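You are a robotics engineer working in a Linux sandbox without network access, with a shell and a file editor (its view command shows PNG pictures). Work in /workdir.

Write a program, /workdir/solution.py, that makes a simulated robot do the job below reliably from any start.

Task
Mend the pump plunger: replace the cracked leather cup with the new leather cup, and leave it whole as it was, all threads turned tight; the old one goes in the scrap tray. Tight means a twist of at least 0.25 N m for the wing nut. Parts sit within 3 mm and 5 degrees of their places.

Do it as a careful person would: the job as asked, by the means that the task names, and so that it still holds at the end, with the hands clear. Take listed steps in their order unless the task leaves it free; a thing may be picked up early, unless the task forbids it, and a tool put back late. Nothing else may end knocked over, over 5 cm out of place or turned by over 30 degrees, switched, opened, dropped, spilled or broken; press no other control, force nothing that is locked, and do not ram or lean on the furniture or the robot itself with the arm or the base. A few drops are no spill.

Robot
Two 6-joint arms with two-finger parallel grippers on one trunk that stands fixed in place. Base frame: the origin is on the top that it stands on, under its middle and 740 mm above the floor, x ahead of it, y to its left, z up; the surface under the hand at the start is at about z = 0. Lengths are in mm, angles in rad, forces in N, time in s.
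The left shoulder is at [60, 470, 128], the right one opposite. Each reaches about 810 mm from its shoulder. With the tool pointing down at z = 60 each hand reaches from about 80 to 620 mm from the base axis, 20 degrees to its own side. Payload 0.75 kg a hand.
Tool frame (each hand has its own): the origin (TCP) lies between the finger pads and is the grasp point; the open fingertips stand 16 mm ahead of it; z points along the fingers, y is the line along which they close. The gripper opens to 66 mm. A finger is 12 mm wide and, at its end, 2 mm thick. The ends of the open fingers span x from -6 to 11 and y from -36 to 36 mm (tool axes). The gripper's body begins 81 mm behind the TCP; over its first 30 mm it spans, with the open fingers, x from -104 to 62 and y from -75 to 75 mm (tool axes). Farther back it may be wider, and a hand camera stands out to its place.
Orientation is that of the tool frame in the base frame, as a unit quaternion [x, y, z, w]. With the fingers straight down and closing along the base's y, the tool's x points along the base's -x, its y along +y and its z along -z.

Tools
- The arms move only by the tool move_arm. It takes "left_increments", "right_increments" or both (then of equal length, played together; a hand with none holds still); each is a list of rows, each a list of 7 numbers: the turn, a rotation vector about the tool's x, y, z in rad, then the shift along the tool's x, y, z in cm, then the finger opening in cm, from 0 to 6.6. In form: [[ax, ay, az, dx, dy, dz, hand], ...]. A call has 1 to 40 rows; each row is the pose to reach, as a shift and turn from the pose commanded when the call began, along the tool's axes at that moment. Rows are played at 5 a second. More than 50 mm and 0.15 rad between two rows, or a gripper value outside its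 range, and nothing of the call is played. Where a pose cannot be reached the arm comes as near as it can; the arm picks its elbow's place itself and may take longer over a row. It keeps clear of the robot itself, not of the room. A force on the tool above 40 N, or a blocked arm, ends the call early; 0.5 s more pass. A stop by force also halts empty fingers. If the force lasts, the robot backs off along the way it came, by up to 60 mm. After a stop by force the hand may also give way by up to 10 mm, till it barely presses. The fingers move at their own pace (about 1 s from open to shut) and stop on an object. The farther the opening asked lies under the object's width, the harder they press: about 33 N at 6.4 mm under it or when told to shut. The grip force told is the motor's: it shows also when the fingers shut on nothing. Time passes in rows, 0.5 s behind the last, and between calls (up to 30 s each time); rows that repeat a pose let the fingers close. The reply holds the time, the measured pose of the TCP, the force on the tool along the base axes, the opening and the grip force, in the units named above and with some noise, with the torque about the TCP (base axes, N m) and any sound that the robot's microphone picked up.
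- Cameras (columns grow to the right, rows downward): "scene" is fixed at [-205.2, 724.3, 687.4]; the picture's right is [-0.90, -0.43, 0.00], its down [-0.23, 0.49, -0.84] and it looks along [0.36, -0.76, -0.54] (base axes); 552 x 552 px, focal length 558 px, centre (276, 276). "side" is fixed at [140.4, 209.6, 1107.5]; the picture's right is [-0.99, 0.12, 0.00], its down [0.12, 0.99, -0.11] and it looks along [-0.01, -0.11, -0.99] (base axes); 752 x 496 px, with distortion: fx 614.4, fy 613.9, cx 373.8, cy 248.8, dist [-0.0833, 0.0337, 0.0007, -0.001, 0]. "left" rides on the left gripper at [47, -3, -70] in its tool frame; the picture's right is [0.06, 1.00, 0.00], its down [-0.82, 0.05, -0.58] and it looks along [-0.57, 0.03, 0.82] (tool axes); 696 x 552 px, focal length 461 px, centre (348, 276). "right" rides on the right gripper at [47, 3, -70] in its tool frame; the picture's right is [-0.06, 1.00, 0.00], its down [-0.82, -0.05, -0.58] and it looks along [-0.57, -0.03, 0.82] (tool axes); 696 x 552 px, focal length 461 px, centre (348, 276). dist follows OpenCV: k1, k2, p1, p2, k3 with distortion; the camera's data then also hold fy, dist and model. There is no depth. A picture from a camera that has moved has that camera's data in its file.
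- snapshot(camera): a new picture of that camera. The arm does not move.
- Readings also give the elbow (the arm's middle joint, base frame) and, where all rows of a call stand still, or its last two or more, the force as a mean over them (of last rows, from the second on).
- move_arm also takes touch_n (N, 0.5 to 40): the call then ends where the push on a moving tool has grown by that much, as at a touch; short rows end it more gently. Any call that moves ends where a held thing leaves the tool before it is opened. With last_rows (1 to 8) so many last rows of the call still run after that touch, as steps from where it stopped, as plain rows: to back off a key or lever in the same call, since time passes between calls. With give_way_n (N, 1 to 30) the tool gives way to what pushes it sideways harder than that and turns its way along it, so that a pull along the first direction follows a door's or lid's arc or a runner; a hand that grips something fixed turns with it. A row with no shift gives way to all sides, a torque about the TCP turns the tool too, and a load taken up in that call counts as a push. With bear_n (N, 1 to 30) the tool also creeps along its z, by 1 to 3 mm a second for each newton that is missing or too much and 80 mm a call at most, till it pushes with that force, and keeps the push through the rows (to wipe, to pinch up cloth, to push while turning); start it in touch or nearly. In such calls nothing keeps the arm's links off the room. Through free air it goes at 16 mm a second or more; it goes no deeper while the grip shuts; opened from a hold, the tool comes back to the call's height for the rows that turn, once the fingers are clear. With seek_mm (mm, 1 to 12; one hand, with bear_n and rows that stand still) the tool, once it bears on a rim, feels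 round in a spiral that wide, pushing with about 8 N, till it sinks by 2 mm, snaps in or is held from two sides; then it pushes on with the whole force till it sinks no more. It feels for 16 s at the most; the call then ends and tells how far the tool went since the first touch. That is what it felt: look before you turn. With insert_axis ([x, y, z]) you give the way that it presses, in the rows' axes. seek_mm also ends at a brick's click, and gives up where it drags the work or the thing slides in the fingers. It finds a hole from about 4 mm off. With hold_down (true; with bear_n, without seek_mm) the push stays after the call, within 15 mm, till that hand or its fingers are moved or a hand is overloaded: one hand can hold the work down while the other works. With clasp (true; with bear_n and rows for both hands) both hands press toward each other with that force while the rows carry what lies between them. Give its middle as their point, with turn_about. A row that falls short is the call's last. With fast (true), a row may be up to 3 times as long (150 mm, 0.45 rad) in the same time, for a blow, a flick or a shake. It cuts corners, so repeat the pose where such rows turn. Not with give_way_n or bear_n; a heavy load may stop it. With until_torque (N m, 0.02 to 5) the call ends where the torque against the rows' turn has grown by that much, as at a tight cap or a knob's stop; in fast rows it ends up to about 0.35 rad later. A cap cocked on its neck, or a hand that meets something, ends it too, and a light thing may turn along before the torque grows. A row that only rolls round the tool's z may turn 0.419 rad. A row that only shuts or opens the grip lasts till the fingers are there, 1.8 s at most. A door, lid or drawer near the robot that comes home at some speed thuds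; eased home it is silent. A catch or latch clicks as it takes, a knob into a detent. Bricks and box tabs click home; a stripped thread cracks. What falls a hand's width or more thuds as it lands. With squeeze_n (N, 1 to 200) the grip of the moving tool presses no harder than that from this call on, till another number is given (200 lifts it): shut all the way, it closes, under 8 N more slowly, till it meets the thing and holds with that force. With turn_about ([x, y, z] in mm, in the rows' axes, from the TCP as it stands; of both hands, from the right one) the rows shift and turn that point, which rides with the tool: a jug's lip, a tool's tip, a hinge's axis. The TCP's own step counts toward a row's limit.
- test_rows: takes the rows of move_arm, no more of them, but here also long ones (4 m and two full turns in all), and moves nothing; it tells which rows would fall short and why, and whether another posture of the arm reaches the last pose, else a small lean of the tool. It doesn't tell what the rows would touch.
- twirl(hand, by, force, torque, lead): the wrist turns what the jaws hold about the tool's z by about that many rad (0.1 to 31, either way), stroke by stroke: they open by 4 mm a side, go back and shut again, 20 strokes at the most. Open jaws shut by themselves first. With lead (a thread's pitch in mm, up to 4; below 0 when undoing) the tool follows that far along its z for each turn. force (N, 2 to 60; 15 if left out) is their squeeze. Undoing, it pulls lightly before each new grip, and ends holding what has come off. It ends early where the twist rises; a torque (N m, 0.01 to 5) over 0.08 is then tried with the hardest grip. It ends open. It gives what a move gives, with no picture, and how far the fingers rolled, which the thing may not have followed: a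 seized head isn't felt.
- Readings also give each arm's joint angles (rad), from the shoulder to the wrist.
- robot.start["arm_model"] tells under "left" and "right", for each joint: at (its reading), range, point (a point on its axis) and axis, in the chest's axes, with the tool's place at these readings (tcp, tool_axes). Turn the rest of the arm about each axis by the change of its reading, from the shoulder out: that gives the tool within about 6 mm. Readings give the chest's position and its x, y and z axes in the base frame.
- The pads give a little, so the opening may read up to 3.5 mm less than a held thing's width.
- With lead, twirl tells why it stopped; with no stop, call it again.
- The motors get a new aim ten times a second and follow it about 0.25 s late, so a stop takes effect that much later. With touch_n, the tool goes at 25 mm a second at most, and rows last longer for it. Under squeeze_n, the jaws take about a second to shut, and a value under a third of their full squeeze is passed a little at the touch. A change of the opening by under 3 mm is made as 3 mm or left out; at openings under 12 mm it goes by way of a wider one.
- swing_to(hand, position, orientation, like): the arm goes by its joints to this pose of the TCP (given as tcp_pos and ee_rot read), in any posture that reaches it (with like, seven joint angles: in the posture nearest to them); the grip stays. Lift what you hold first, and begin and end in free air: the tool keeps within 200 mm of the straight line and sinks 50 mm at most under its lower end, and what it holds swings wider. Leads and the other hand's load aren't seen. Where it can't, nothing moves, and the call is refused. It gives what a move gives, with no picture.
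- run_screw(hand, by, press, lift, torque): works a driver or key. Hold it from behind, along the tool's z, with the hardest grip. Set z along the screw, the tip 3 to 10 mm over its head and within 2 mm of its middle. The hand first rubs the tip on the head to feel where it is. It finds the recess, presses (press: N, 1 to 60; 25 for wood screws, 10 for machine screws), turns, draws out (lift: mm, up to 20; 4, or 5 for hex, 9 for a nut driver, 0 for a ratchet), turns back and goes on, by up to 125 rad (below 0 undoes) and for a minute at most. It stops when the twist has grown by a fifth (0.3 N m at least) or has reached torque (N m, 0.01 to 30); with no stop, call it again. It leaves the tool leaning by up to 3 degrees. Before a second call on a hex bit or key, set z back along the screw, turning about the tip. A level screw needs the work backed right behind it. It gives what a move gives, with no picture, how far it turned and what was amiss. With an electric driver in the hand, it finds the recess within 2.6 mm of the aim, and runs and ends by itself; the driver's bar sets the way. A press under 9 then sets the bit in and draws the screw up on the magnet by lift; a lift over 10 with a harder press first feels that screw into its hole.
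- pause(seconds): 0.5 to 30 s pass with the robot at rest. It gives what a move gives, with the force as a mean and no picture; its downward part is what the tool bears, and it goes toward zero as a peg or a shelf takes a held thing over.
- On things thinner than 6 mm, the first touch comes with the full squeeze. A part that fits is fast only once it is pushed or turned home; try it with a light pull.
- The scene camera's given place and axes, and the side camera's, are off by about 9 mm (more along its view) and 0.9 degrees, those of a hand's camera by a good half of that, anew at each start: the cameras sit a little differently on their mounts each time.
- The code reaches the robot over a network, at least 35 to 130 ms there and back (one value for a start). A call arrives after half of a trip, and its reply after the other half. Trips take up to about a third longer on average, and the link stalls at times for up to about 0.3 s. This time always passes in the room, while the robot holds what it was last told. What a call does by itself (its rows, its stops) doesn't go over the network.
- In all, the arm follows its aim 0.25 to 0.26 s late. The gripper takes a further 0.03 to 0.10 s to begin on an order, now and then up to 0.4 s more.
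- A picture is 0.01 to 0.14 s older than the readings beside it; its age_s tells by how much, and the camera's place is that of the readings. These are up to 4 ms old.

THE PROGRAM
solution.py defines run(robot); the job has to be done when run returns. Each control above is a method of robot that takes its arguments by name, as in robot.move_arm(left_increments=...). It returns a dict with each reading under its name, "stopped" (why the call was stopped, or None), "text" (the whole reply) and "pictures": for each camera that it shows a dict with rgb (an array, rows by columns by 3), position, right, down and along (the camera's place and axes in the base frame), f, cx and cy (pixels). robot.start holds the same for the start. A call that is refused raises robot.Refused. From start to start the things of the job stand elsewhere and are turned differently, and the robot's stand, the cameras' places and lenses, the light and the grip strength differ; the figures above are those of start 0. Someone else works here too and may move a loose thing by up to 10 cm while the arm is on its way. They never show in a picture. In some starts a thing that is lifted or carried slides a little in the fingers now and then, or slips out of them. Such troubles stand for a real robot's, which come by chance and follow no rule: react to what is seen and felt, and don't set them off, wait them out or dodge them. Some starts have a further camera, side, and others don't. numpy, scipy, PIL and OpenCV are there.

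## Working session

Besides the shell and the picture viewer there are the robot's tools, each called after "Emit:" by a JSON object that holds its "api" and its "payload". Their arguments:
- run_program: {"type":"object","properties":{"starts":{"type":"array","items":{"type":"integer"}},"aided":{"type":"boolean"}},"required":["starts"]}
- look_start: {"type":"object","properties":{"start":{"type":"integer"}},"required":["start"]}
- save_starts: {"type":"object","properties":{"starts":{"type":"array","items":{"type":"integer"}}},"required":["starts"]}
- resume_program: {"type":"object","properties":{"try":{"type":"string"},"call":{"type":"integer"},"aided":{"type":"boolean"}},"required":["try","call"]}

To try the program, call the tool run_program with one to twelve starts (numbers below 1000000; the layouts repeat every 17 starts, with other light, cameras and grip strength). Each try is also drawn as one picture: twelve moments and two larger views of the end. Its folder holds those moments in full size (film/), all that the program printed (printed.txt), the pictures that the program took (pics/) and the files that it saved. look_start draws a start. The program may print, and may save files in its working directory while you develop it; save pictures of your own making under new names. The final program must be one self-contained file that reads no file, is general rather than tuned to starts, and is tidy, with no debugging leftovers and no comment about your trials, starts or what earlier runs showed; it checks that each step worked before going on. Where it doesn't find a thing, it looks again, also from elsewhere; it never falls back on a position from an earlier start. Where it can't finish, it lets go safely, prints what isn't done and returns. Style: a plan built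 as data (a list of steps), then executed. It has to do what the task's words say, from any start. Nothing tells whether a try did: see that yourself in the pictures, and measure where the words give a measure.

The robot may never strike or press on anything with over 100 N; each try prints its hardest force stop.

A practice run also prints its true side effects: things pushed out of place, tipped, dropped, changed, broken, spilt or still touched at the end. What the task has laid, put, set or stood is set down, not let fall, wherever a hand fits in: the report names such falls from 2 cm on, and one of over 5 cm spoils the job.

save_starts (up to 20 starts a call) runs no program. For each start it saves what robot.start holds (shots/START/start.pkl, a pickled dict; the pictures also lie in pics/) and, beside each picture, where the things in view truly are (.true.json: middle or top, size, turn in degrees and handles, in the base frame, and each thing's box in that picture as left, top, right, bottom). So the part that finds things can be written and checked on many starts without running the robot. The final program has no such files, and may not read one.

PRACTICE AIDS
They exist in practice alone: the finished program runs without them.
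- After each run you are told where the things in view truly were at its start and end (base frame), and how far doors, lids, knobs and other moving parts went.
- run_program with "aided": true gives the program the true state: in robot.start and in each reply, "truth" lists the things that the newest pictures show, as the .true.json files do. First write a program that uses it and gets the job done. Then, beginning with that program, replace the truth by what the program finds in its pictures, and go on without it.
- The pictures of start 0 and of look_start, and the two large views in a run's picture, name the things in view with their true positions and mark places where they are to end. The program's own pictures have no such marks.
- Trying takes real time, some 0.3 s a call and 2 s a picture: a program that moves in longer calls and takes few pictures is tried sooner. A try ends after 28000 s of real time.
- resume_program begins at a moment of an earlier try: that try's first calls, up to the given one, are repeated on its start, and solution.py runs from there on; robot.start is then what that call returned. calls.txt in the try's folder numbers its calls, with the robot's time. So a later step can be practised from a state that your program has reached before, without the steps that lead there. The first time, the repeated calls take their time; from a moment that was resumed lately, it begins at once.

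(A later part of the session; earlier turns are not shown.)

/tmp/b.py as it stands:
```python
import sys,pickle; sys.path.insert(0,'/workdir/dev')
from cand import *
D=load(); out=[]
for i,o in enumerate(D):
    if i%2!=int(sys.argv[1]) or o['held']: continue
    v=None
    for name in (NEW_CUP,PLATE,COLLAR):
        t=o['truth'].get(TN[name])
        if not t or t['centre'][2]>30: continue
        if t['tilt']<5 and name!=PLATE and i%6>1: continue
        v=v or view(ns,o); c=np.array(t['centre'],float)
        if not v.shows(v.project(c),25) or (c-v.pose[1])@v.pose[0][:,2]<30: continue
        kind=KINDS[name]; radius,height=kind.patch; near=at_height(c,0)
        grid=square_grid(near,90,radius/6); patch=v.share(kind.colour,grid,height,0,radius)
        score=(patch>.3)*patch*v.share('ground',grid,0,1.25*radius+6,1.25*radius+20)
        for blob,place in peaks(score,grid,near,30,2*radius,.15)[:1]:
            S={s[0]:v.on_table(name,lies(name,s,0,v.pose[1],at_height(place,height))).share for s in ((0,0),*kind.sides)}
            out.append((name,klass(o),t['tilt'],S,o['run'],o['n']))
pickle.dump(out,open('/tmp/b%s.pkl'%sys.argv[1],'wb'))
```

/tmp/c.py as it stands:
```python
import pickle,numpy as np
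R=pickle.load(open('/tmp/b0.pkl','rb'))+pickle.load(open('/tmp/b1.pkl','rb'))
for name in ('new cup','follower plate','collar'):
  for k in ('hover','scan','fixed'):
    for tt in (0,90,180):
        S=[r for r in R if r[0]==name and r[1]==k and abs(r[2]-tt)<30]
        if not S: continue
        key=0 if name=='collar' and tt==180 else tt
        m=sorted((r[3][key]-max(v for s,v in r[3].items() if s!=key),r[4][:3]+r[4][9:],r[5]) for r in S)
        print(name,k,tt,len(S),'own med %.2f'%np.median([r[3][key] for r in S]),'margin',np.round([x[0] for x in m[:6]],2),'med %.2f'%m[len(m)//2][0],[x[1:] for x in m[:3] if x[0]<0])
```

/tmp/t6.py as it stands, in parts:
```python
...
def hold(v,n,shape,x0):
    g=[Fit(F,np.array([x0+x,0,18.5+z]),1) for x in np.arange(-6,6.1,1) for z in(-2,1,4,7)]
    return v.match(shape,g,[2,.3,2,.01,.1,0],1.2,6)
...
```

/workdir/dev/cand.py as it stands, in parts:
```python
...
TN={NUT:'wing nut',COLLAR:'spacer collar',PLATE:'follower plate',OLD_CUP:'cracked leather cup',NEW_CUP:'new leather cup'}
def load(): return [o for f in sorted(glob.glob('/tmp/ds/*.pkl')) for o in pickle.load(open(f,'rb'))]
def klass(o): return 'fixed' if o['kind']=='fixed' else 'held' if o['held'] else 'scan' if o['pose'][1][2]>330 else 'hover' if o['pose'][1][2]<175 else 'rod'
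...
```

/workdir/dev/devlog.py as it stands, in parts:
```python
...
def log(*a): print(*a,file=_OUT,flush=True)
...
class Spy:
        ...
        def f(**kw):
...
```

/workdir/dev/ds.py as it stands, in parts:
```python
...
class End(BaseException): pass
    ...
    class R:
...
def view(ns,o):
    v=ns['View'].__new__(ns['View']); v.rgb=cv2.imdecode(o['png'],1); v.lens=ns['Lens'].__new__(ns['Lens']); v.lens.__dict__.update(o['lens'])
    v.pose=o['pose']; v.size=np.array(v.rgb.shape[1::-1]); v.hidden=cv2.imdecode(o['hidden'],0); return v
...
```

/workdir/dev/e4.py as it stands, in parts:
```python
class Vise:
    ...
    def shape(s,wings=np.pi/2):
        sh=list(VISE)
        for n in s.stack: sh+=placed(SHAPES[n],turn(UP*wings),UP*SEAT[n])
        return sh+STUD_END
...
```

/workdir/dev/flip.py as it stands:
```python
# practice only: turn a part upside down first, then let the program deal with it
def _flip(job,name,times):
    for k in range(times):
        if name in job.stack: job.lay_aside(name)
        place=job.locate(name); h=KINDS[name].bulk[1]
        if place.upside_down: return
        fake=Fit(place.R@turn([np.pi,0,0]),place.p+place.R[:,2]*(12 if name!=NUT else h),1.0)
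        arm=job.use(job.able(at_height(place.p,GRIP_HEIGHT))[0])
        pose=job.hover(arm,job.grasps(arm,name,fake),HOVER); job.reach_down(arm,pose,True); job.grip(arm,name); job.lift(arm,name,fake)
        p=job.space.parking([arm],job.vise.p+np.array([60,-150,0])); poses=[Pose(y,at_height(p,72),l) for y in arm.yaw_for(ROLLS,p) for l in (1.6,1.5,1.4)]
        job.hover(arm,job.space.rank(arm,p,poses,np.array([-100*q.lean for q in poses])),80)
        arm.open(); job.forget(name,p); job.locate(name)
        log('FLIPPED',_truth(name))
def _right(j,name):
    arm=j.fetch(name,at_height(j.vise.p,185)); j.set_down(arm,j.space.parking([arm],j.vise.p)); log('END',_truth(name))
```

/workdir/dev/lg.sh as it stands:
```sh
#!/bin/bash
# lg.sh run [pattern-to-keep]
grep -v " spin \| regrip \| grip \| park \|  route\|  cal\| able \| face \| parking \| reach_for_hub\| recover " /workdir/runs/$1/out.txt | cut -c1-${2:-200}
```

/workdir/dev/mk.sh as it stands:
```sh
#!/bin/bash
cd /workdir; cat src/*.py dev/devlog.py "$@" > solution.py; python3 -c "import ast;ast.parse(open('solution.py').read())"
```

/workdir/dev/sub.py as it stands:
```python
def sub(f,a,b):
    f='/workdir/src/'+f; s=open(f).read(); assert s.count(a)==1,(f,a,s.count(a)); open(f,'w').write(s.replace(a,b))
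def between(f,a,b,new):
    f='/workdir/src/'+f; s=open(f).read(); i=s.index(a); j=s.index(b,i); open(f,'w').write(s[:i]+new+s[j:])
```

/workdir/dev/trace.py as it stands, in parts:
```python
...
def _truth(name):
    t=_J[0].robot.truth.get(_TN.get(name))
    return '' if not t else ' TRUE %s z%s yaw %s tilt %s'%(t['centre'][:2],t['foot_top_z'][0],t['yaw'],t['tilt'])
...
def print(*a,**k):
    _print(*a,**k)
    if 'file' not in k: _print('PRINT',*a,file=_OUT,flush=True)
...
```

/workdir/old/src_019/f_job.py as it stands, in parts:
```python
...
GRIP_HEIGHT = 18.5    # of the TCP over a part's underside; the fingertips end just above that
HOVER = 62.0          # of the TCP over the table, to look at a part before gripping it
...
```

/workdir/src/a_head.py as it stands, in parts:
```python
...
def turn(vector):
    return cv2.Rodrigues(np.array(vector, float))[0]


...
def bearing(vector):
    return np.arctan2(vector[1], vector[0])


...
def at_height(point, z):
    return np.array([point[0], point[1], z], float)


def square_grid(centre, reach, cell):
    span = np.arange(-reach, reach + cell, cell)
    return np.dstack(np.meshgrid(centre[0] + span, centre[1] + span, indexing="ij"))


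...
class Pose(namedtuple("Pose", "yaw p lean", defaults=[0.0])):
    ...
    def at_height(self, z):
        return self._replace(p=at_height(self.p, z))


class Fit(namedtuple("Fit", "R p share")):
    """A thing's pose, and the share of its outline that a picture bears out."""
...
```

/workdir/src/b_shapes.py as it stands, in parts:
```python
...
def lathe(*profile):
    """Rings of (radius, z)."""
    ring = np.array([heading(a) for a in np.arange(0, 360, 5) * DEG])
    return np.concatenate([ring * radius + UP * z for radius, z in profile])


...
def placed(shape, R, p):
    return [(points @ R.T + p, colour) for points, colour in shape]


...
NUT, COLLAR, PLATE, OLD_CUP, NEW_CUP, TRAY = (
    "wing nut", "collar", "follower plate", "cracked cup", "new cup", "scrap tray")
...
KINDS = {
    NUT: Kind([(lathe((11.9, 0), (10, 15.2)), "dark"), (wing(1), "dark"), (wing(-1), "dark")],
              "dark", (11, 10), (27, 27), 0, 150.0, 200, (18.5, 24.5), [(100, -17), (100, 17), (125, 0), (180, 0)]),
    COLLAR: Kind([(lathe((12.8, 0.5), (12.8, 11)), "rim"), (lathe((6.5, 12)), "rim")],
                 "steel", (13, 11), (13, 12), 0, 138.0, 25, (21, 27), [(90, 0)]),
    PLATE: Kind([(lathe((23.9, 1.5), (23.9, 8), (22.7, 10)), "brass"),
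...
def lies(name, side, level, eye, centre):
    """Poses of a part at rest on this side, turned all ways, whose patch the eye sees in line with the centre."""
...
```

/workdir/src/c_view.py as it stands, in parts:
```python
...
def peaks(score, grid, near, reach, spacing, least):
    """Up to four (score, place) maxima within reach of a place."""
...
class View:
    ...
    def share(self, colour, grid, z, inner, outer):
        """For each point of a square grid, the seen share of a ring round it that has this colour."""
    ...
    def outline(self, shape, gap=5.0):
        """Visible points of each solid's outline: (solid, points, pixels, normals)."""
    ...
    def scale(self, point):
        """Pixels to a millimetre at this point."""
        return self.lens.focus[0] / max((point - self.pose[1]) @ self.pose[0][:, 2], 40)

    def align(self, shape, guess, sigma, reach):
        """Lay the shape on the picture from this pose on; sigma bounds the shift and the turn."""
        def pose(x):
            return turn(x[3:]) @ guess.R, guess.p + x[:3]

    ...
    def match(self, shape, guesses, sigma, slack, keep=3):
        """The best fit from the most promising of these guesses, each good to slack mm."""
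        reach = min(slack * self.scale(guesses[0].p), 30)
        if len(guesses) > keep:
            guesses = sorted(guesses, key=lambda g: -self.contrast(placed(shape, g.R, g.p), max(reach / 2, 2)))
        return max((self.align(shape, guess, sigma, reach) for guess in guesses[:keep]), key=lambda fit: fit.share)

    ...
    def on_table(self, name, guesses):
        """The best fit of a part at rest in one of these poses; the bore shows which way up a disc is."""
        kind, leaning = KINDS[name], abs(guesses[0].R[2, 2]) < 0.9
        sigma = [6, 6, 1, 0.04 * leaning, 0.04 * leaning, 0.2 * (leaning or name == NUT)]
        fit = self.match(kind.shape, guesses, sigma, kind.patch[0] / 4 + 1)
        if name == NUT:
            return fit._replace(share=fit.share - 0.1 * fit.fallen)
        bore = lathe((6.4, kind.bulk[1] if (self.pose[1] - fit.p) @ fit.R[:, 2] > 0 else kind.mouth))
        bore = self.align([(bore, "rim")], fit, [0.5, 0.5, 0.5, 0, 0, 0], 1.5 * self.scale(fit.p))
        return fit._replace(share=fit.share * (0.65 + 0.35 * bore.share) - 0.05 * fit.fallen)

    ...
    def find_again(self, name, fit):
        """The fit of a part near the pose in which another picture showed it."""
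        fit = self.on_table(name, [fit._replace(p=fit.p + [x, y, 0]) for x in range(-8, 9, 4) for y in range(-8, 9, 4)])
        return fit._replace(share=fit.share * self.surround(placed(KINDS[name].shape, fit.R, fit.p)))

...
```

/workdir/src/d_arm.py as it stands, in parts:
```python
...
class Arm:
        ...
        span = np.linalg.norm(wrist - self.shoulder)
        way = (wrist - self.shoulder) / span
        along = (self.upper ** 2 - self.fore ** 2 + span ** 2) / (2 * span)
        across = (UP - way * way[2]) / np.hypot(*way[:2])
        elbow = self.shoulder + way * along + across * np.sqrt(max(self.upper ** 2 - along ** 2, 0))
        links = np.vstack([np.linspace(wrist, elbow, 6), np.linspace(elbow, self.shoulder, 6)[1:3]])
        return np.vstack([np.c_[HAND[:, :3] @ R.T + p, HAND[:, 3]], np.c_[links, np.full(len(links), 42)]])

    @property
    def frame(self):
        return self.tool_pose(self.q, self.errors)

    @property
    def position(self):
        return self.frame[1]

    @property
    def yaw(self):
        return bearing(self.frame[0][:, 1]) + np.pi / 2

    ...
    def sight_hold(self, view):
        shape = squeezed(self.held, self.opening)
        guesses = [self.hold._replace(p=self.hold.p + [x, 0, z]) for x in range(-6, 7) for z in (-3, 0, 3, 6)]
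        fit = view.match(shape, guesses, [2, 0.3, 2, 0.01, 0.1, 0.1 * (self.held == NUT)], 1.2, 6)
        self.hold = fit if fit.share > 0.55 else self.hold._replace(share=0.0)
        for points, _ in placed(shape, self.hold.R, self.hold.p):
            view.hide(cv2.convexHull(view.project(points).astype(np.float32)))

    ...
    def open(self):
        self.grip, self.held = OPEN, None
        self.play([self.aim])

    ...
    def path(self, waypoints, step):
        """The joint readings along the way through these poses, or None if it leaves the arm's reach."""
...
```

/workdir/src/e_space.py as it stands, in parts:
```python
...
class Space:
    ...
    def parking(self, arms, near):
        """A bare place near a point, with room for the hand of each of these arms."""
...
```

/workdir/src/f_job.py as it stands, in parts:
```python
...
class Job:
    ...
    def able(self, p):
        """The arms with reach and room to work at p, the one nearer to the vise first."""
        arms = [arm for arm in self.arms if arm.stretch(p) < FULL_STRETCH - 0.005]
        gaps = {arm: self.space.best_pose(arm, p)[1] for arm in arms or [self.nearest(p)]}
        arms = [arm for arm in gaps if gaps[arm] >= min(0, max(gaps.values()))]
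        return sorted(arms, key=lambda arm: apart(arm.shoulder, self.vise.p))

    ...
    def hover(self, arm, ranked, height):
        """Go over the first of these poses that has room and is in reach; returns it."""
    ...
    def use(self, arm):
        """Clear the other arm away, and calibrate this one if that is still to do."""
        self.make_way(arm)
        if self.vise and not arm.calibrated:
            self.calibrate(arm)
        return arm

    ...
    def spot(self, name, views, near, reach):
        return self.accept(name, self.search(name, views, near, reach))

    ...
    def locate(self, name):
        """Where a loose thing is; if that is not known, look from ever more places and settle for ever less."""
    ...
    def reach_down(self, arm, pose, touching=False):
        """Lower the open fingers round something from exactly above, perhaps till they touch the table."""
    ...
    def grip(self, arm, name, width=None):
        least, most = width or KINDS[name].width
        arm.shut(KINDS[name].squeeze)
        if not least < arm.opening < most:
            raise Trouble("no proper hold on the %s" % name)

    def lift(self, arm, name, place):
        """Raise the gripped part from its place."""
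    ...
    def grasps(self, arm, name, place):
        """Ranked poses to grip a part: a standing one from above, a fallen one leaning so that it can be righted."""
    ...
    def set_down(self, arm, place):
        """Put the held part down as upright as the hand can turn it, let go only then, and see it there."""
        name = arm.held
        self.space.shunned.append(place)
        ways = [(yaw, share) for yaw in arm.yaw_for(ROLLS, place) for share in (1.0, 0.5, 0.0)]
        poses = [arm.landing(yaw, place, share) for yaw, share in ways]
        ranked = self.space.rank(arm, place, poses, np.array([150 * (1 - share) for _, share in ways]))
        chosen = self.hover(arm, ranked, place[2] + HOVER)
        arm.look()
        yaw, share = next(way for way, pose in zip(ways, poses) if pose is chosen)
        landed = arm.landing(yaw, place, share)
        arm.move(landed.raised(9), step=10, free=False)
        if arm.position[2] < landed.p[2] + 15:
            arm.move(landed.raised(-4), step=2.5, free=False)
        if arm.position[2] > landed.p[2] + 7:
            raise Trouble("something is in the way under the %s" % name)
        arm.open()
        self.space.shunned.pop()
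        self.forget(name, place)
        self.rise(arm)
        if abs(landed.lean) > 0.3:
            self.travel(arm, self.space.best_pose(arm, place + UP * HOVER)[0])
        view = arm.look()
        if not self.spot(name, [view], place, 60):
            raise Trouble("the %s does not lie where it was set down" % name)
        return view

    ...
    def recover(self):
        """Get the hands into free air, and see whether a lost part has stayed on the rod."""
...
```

```bash
cd /workdir; dev/lg.sh 031_start14 190 | sed -n '/=== #17 flip/,$p'; python3 dev/pm.py 031_start14 2 1 49 66
```

```text
=== #17 flip t=26.1
#19 hover Pose([343.1  16.5  16.4] yaw 135 lean -0.65) rank 4 gap 41
#19-22 reach_down [R, Pose([343.1  16.5  16.4] yaw 135 lean -0.65), True] -> None [343.6  17.3  17.7] roll -1.83 F[1. 0. 2.] Mz 0.13 op 66.1 
#23-24 lift [R, new cup, Fit([337.6  22.1  12. ] yaw -0 tilt 180.0 sh 1.00)] -> None [341.1  16.8  52.6] roll -1.83 F[ 1.  1. -4.] Mz -0.10 op 52.4 Fit([ 3.  -0.   7.5] yaw 128 tilt 37.5 sh 
#27 hover Pose([ 260. -200.   72.] yaw -82 lean 1.60) rank 0 gap 44
#28-43 scan [[ 260. -200.    0.]] -> [view, view, view, view]  
#43 spot new cup 0.47 -> Fit([ 282.3 -197.7   18.5] yaw 0 tilt 180.0 sh 0.89)  TRUE [280.0, -199.0] z0.0 yaw 38.0 tilt 180 | others [(70, 610, 0, 0.06)]
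FLIPPED  TRUE [280.0, -199.0] z0.0 yaw 38.0 tilt 180
=== #43 right it t=73.8
#45 hover Pose([ 284.4 -195.6   16.4] yaw 225 lean -0.65) rank 0 gap 47
#46 spot new cup 0.26 -> Fit([ 282.5 -198.9    3.6] yaw -0 tilt 0.0 sh 0.89)  TRUE [280.0, -199.0] z0.0 yaw 38.0 tilt 180 | others []
#48 hover Pose([ 282.5 -198.9   22.1] yaw -129 lean 0.00) rank 0 gap 50
#49 spot new cup 0.26 -> Fit([ 282.6 -198.4    3.3] yaw -0 tilt 0.0 sh 0.79)  TRUE [280.0, -199.0] z0.0 yaw 38.0 tilt 180 | others []
#49-56 reach_down [R, Pose([ 282.6 -198.4   21.8] yaw -129 lean 0.00)] -> None [ 282.5 -198.3   20.7] roll 0.00 F[2. 2. 1.] Mz 0.03 op 65.7 
#57-58 lift [R, new cup, Fit([ 282.6 -198.4    3.3] yaw -0 tilt 0.0 sh 0.79)] -> None [ 281.7 -199.3   59.5] roll -0.01 F[ 1.  0. -4.] Mz 0.01 op 52.8 Fit([-0.1 -0.  17.3] yaw 0 tilt 179.8 s
#60 hover Pose([ 300.  -150.1   17.3] yaw -112 lean 0.00) rank 0 gap 32
#61-61 sight_hold [view] -> None [ 299.3 -148.2   62.8] roll 0.26 F[-0.  0.  2.] Mz 0.00 op 52.8 Fit([ 0.8  0.2 15.4] yaw -0 tilt 174.6 sh 0.73) TRUE [297.0, -149.0] z42.0 yaw 55.0 tilt 179
#66 spot new cup 0.26 -> Fit([ 301.8 -147.6    3. ] yaw -0 tilt 0.0 sh 0.80)  TRUE [299.0, -148.0] z0.0 yaw 54.0 tilt 180 | others []
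#58-66 set_down [R, [ 300. -150.    0.]] -> view [ 300.3 -148.9   59. ] roll 0.25 F[ 2. -0. -5.] Mz -0.02 op 65.7 
END  TRUE [299.0, -148.0] z0.0 yaw 54.0 tilt 180
PRINT The plunger is mended.
```

View /workdir/v/m.png

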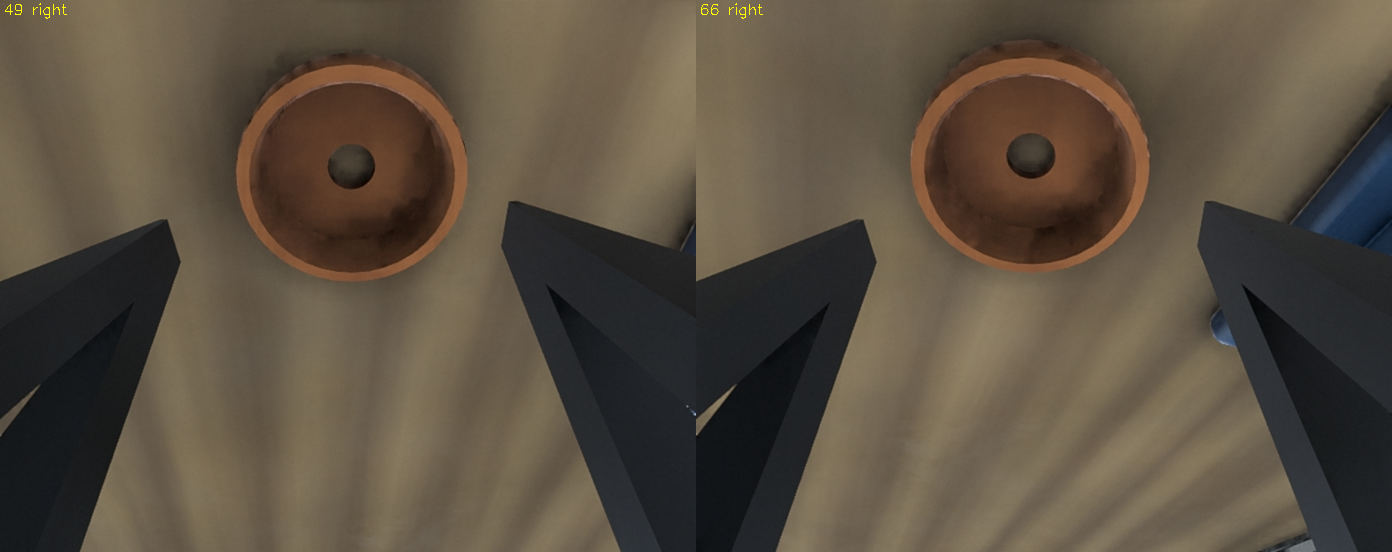

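```bash
cd /workdir; cat > /tmp/d.py <<'E'
import sys,pickle; sys.path.insert(0,'/workdir/dev')
from cand import *
D=[o for f in ('031_start14','031_start16') for o in pickle.load(open('/tmp/ds/%s.pkl'%f,'rb'))]
name=NEW_CUP; kind=KINDS[name]; ims=[]
for o in D:
    t=o['truth'].get(TN[name])
    if klass(o)!='hover' or not t or t['tilt']<150: continue
    v=view(ns,o); c=np.array(t['centre'],float); radius,height=kind.patch; near=at_height(c,0)
    grid=square_grid(near,90,radius/6); patch=v.share(kind.colour,grid,height,0,radius)
    score=(patch>.3)*patch*v.share('ground',grid,0,1.25*radius+6,1.25*radius+20)
    for blob,place in peaks(score,grid,near,30,2*radius,.15)[:1]:
        im=v.rgb.copy()
        for s,col in (((0,0),(255,0,0)),((180,0),(0,255,0))):
            G=lies(name,s,0,v.pose[1],at_height(place,height))
            fit=v.match(kind.shape,G,[6,6,1,0,0,0],radius/4+1)
            bore=lathe((6.4, kind.bulk[1] if (v.pose[1] - fit.p) @ fit.R[:, 2] > 0 else kind.mouth))
            b=v.align([(bore, "rim")], fit, [0.5, 0.5, 0.5, 0, 0, 0], 1.5 * v.scale(fit.p))
            print(o['run'],o['n'],s,G[0].p.round(1),fit.p.round(1),'%.2f bore %.2f'%(fit.share,b.share))
            for _,_,px,_ in v.outline(placed(kind.shape[:1]+[(bore,'rim')],fit.R,fit.p)):
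                for x,y in px: cv2.circle(im,(int(x),int(y)),1,col,-1)
        ims.append(im[:400,150:550])
while len(ims)%3: ims.append(ims[0]*0)
cv2.imwrite('/workdir/v/m.png',np.vstack([np.hstack(ims[i:i+3]) for i in range(0,len(ims),3)])[...,::-1])
E
python3 /tmp/d.py
```

```text
031_start14 46 (0, 0) [ 284.2 -199.6    0. ] [ 282.5 -198.9    3.6] 0.86 bore 0.37
031_start14 46 (180, 0) [ 284.4 -200.    18. ] [ 282.5 -198.8   16.1] 0.92 bore 0.90
031_start14 49 (0, 0) [ 284.7 -196.2    0. ] [ 282.6 -198.4    3.3] 0.71 bore 0.00
031_start14 49 (180, 0) [ 287.2 -193.5   18. ] [ 288.2 -192.3    9.3] 0.38 bore 0.00
031_start14 66 (0, 0) [ 303.2 -143.8    0. ] [ 301.8 -147.6    3. ] 0.73 bore 0.00
031_start14 66 (180, 0) [ 305.3 -139.6   18. ] [ 306.3 -138.7    9.1] 0.38 bore 0.00
031_start16 74 (0, 0) [ 291.  -219.2    0. ] [ 291.4 -218.8    3. ] 0.82 bore 0.33
031_start16 74 (180, 0) [ 290.6 -219.6   18. ] [ 291.5 -218.8   15.6] 0.89 bore 1.00
031_start16 77 (0, 0) [ 293.4 -216.8    0. ] [ 291.4 -218.7    2.3] 0.80 bore 0.00
031_start16 77 (180, 0) [ 295.4 -214.5   18. ] [ 291.4 -218.7   15.8] 0.86 bore 0.97
031_start16 91 (0, 0) [  70.6 -121.6    0. ] [  72.4 -119.6    3.1] 0.60 bore 0.00
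031_start16 91 (180, 0) [  67.1 -121.6   18. ] [  72.4 -119.6   16.9] 0.84 bore 1.00
```

View /workdir/v/m.png

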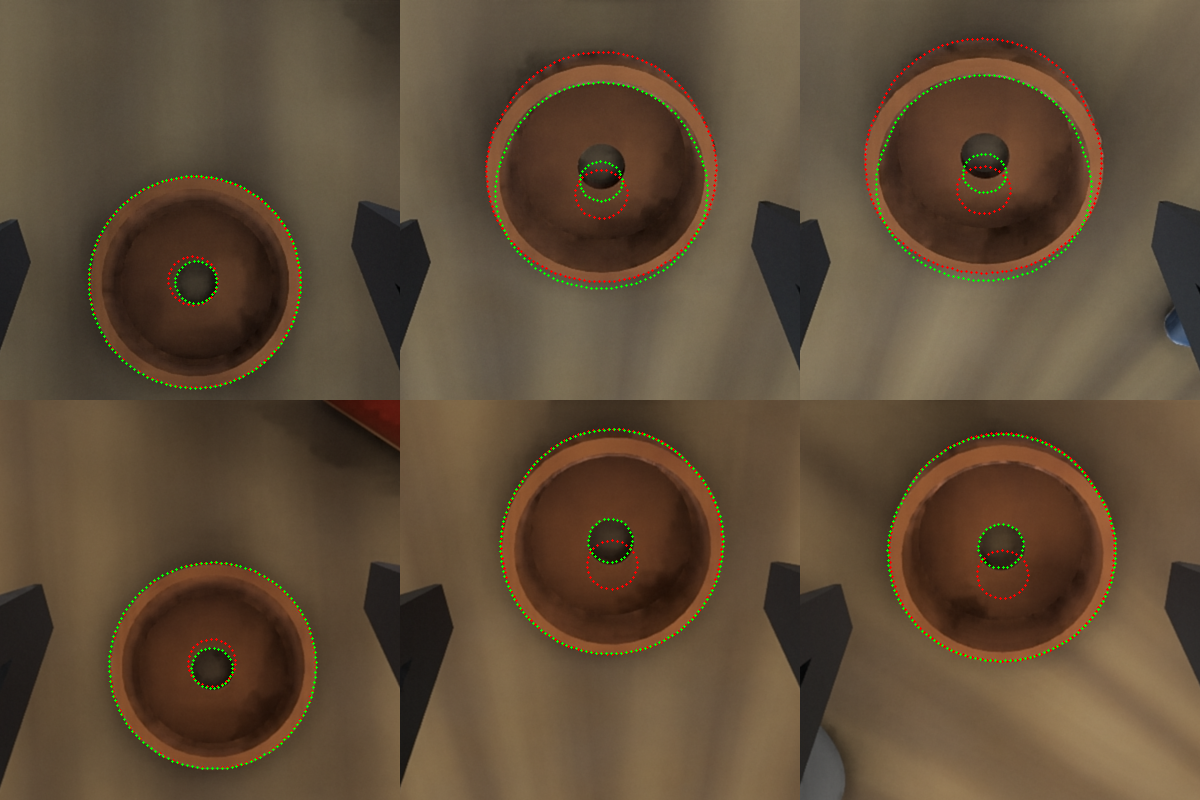

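```bash
cd /workdir; cat > /tmp/e.py <<'E'
import sys; sys.path.insert(0,'/workdir/dev')
from sub import *
sub('c_view.py','''        fit = self.match(kind.shape, guesses, sigma, kind.patch[0] / 4 + 1)
        if name == NUT:''','''        if len(guesses) == 1:
            guesses = [guesses[0].shifted(x, y, 0) for x in range(-8, 9, 4) for y in range(-8, 9, 4)]
        fit = self.match(kind.shape, guesses, sigma, kind.patch[0] / 4 + 1)
        if name == NUT:''')
sub('c_view.py','''        fit = self.on_table(name, [fit._replace(p=fit.p + [x, y, 0]) for x in range(-8, 9, 4) for y in range(-8, 9, 4)])
''','''        fit = self.on_table(name, [fit])
''')
sub('a_head.py','''    @property
    def yaw(self):
        return bearing(self.R[:, 0])
''','''    def shifted(self, *by):
        return self._replace(p=self.p + by)

    @property
    def yaw(self):
        return bearing(self.R[:, 0])
''')
sub('d_arm.py','self.hold._replace(p=self.hold.p + [x, 0, z]) for','self.hold.shifted(x, 0, z) for')
E
python3 /tmp/e.py; time (python3 /tmp/b.py 0 & python3 /tmp/b.py 1; wait); python3 /tmp/c.py
```

```text
new cup hover 0 10 own med 0.91 margin [0.36 0.37 0.39 0.4  0.44 0.46] med 0.46 []
new cup hover 180 6 own med 0.80 margin [0.16 0.21 0.27 0.27 0.32 0.39] med 0.27 []
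new cup scan 0 39 own med 0.86 margin [0.03 0.08 0.1  0.15 0.16 0.17] med 0.37 []
new cup scan 180 6 own med 0.87 margin [0.36 0.37 0.46 0.47 0.48 0.49] med 0.47 []
new cup fixed 0 50 own med 0.98 margin [-0.07  0.    0.03  0.03  0.03  0.03] med 0.22 [('02622', 8)]
follower plate hover 0 43 own med 0.86 margin [0.17 0.2  0.24 0.25 0.25 0.25] med 0.45 []
follower plate hover 90 4 own med 0.36 margin [0.18 0.2  0.28 0.29] med 0.28 []
follower plate hover 180 4 own med 0.54 margin [0.07 0.07 0.12 0.15] med 0.12 []
follower plate scan 0 19 own med 0.84 margin [0.19 0.22 0.26 0.26 0.29 0.33] med 0.37 []
follower plate scan 90 17 own med 0.50 margin [-0.06  0.05  0.11  0.14  0.17  0.17] med 0.27 [('02918', 341)]
follower plate scan 180 4 own med 0.46 margin [-0.08 -0.01  0.03  0.1 ] med 0.03 [('02918', 225), ('02918', 216)]
follower plate fixed 0 31 own med 0.84 margin [-0.24 -0.06 -0.02  0.03  0.05  0.06] med 0.25 [('02414', 130), ('0184', 144), ('02621', 215)]
follower plate fixed 90 3 own med 0.39 margin [-0.27 -0.26 -0.21] med -0.26 [('02918', 372), ('02918', 352), ('02918', 392)]
follower plate fixed 180 1 own med 0.46 margin [-0.41] med -0.41 [('02918', 268)]
collar hover 0 25 own med 0.81 margin [0.38 0.45 0.47 0.48 0.49 0.5 ] med 0.59 []
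collar hover 180 5 own med 0.65 margin [0.05 0.31 0.41 0.46 0.51] med 0.41 []
collar scan 0 20 own med 0.82 margin [0.2  0.23 0.26 0.32 0.33 0.37] med 0.41 []
collar scan 180 6 own med 0.73 margin [0.15 0.29 0.3  0.35 0.36 0.42] med 0.35 []
collar fixed 0 12 own med 0.80 margin [-0.04 -0.02  0.08  0.11  0.13  0.19] med 0.20 [('0198', 110), ('0184', 144)]
collar fixed 180 2 own med 0.66 margin [-0.04 -0.  ] med -0.00 [('02620', 242), ('02620', 242)]
real	0m24.655s
user	0m40.821s
sys	0m5.701s
```

```bash
cd /workdir; cat > /tmp/e.py <<'E'
import sys; sys.path.insert(0,'/workdir/dev')
from sub import *
sub('f_job.py','if not self.spot(name, [view], place, 60):','if not self.spot(name, [view], place, 120):')
E
python3 /tmp/e.py
cat >> dev/flip.py <<'E'
def _tip(job,name):
    place=job.locate(name)
    if place.fallen: return
    fake=Fit(place.R@turn([np.pi,0,0]),place.p+place.R[:,2]*12,1.0)
    arm=job.use(job.able(at_height(place.p,GRIP_HEIGHT))[0])
    pose=job.hover(arm,job.grasps(arm,name,fake),HOVER); job.reach_down(arm,pose,True); job.grip(arm,name); job.lift(arm,name,fake)
    job.set_down(arm,job.space.parking([arm],job.vise.p)); log('TIPPED',_truth(name))
def _soft(f):
    def g(job,*a):
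        try: f(job,*a)
        except Trouble as e: log('SCENARIO',e); job.recover()
    return g
E
cat > dev/sc.py <<'E'
PLAN=PLAN[:8]+[("flip cup",_soft(_flip),NEW_CUP,2),PLAN[8],("flip plate",_soft(_flip),PLATE,2),PLAN[9],("tip collar",_soft(_tip),COLLAR),PLAN[10]]
CAP=700
E
dev/mk.sh dev/trace.py dev/flip.py dev/sc.py
```

```text
(no output)
```

Emit:
{"api": "run_program", "payload": {"starts": [16,14,3,9], "aided": true}}

```text
start 16: the program ran to its end; ended at 655 s after 441 calls; force stops 0; side effects: none; picture: runs/032_start16/film.png
truly, at the start (base frame, mm): new leather cup middle [294.0, -166.0, 9.0], turned 106.0 degrees; follower plate middle [184.0, -42.0, 130.0], turned 45.0 degrees; spacer collar middle [184.0, -42.0, 144.0], turned 45.0 degrees; wing nut middle [184.0, -42.0, 163.0], turned 45.0 degrees; cracked leather cup middle [184.0, -42.0, 113.0], turned 45.0 degrees; scrap top [133.0, -263.0, 4.0], turned 5.0 degrees; leaflet middle [255.0, 277.0, 133.0], turned 32.0 degrees; scrap tray middle [133.0, -263.0, 14.0], turned 5.0 degrees
truly, at the end (base frame, mm): new leather cup middle [184.0, -42.0, 113.0], turned -151.0 degrees; follower plate middle [184.0, -42.0, 130.0], turned 17.0 degrees; spacer collar middle [185.0, -42.0, 144.0], turned 56.0 degrees; wing nut middle [77.0, -120.0, 13.0], turned -161.0 degrees; cracked leather cup middle [139.0, -266.0, 13.0], turned 41.0 degrees; scrap tray middle [133.0, -263.0, 14.0], turned 5.0 degrees; leaflet middle [255.0, 277.0, 133.0], turned 32.0 degrees; pipe paste tin middle [-71.0, 71.0, 25.0], turned 65.0 degrees; pump grease tin middle [-184.0, -99.0, 35.0], turned 65.0 degrees
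Trying to fit the collar: the collar left the fingers.
The plunger is mended.

start 14: the program ran to its end; ended at 670 s after 440 calls; force stops 0; side effects: none; picture: runs/032_start14/film.png
truly, at the start (base frame, mm): new leather cup middle [337.0, 23.0, 9.0], turned 149.0 degrees; follower plate middle [184.0, -42.0, 130.0], turned 45.0 degrees; spacer collar middle [184.0, -42.0, 144.0], turned 45.0 degrees; wing nut middle [184.0, -42.0, 163.0], turned 45.0 degrees; cracked leather cup middle [184.0, -42.0, 113.0], turned 45.0 degrees; scrap top [106.0, -244.0, 4.0], turned 85.0 degrees; leaflet middle [205.0, 251.0, 133.0], turned 31.0 degrees; scrap tray middle [106.0, -244.0, 14.0], turned 85.0 degrees
truly, at the end (base frame, mm): new leather cup middle [184.0, -42.0, 113.0], turned 116.0 degrees; follower plate middle [184.0, -42.0, 130.0], turned 96.0 degrees; spacer collar middle [184.0, -42.0, 144.0], turned 53.0 degrees; wing nut middle [299.0, -147.0, 13.0], turned 75.0 degrees; cracked leather cup middle [110.0, -253.0, 13.0], turned -7.0 degrees; scrap top [112.0, -255.0, 4.0], turned 82.0 degrees; scrap tray middle [112.0, -255.0, 14.0], turned 82.0 degrees; leaflet middle [205.0, 251.0, 133.0], turned 31.0 degrees; pipe paste tin middle [-71.0, 71.0, 25.0], turned 65.0 degrees; pump grease tin middle [-184.0, -99.0, 35.0], turned 65.0 degrees
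The plunger is mended.

start 3: the program ran to its end; ended at 1215 s after 700 calls; force stops 0; side effects: none; picture: runs/032_start3/film.png
truly, at the start (base frame, mm): new leather cup middle [144.0, 72.0, 9.0], turned 70.0 degrees; follower plate middle [170.0, 184.0, 130.0], turned -135.0 degrees; spacer collar middle [170.0, 184.0, 144.0], turned -135.0 degrees; wing nut middle [170.0, 184.0, 163.0], turned -135.0 degrees; cracked leather cup middle [170.0, 184.0, 113.0], turned -135.0 degrees; scrap top [268.0, 295.0, 4.0], turned -136.0 degrees; scrap tray middle [268.0, 295.0, 14.0], turned -136.0 degrees; pump grease tin middle [537.0, 240.0, 35.0], turned -115.0 degrees; pipe paste tin middle [424.0, 71.0, 25.0], turned -115.0 degrees; leaflet middle [201.0, -118.0, 133.0], turned -140.0 degrees
truly, at the end (base frame, mm): new leather cup middle [151.0, 42.0, 9.0], turned -169.0 degrees; follower plate middle [362.0, 187.0, 8.0], turned -94.0 degrees; spacer collar middle [6.0, 242.0, 6.0], turned -170.0 degrees; wing nut middle [-42.0, 177.0, 13.0], turned -24.0 degrees; cracked leather cup middle [270.0, 294.0, 13.0], turned -137.0 degrees; scrap top [268.0, 295.0, 4.0], turned -136.0 degrees; leaflet middle [201.0, -118.0, 133.0], turned -140.0 degrees; scrap tray middle [268.0, 295.0, 14.0], turned -136.0 degrees; pipe paste tin middle [424.0, 71.0, 25.0], turned -115.0 degrees
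Trying to fit the new cup: the new cup cannot be brought squarely to its place.
Trying to fit the new cup: the new cup cannot be brought squarely to its place.
Trying to fit the new cup: the new cup cannot be brought squarely to its place.
Trying to fit the new cup: the new cup cannot be brought squarely to its place.
Trying to fit the new cup: the new cup cannot be brought squarely to its place.
Trying to fit the new cup: the new cup cannot be brought squarely to its place.
dev cap reached

start 9: the program ran to its end; ended at 634 s after 429 calls; force stops 0; side effects: none; picture: runs/032_start9/film.png
truly, at the start (base frame, mm): new leather cup middle [458.0, -53.0, 9.0], turned 63.0 degrees; follower plate middle [184.0, -42.0, 130.0], turned 45.0 degrees; spacer collar middle [184.0, -42.0, 144.0], turned 45.0 degrees; wing nut middle [184.0, -42.0, 163.0], turned 45.0 degrees; cracked leather cup middle [184.0, -42.0, 113.0], turned 45.0 degrees; scrap top [66.0, -196.0, 4.0], turned 65.0 degrees; leaflet middle [170.0, 238.0, 133.0], turned 38.0 degrees; scrap tray middle [66.0, -196.0, 14.0], turned 65.0 degrees
truly, at the end (base frame, mm): new leather cup middle [184.0, -42.0, 113.0], turned 89.0 degrees; follower plate middle [184.0, -42.0, 130.0], turned -173.0 degrees; spacer collar middle [184.0, -43.0, 144.0], turned -130.0 degrees; wing nut middle [297.0, -154.0, 13.0], turned 76.0 degrees; cracked leather cup middle [67.0, -194.0, 13.0], turned 106.0 degrees; scrap top [66.0, -196.0, 4.0], turned 65.0 degrees; scrap tray middle [66.0, -196.0, 14.0], turned 65.0 degrees; leaflet middle [170.0, 238.0, 133.0], turned 38.0 degrees; pipe paste tin middle [-71.0, 71.0, 25.0], turned 65.0 degrees; pump grease tin middle [-184.0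, -99.0, 35.0], turned 65.0 degrees
Trying to fit the new cup: the fingers came down on something.
Trying to fit the new cup: the fingers came down on something.
Trying to fit the new cup: the fingers came down on something.
Trying to fit the new cup: the fingers came down on something.
Trying to fit the new cup: the fingers came down on something.
Trying to fit the new cup: the fingers came down on something.
Trying to fit the new cup: the new cup sat askew in the fingers.
The plunger is mended.
```

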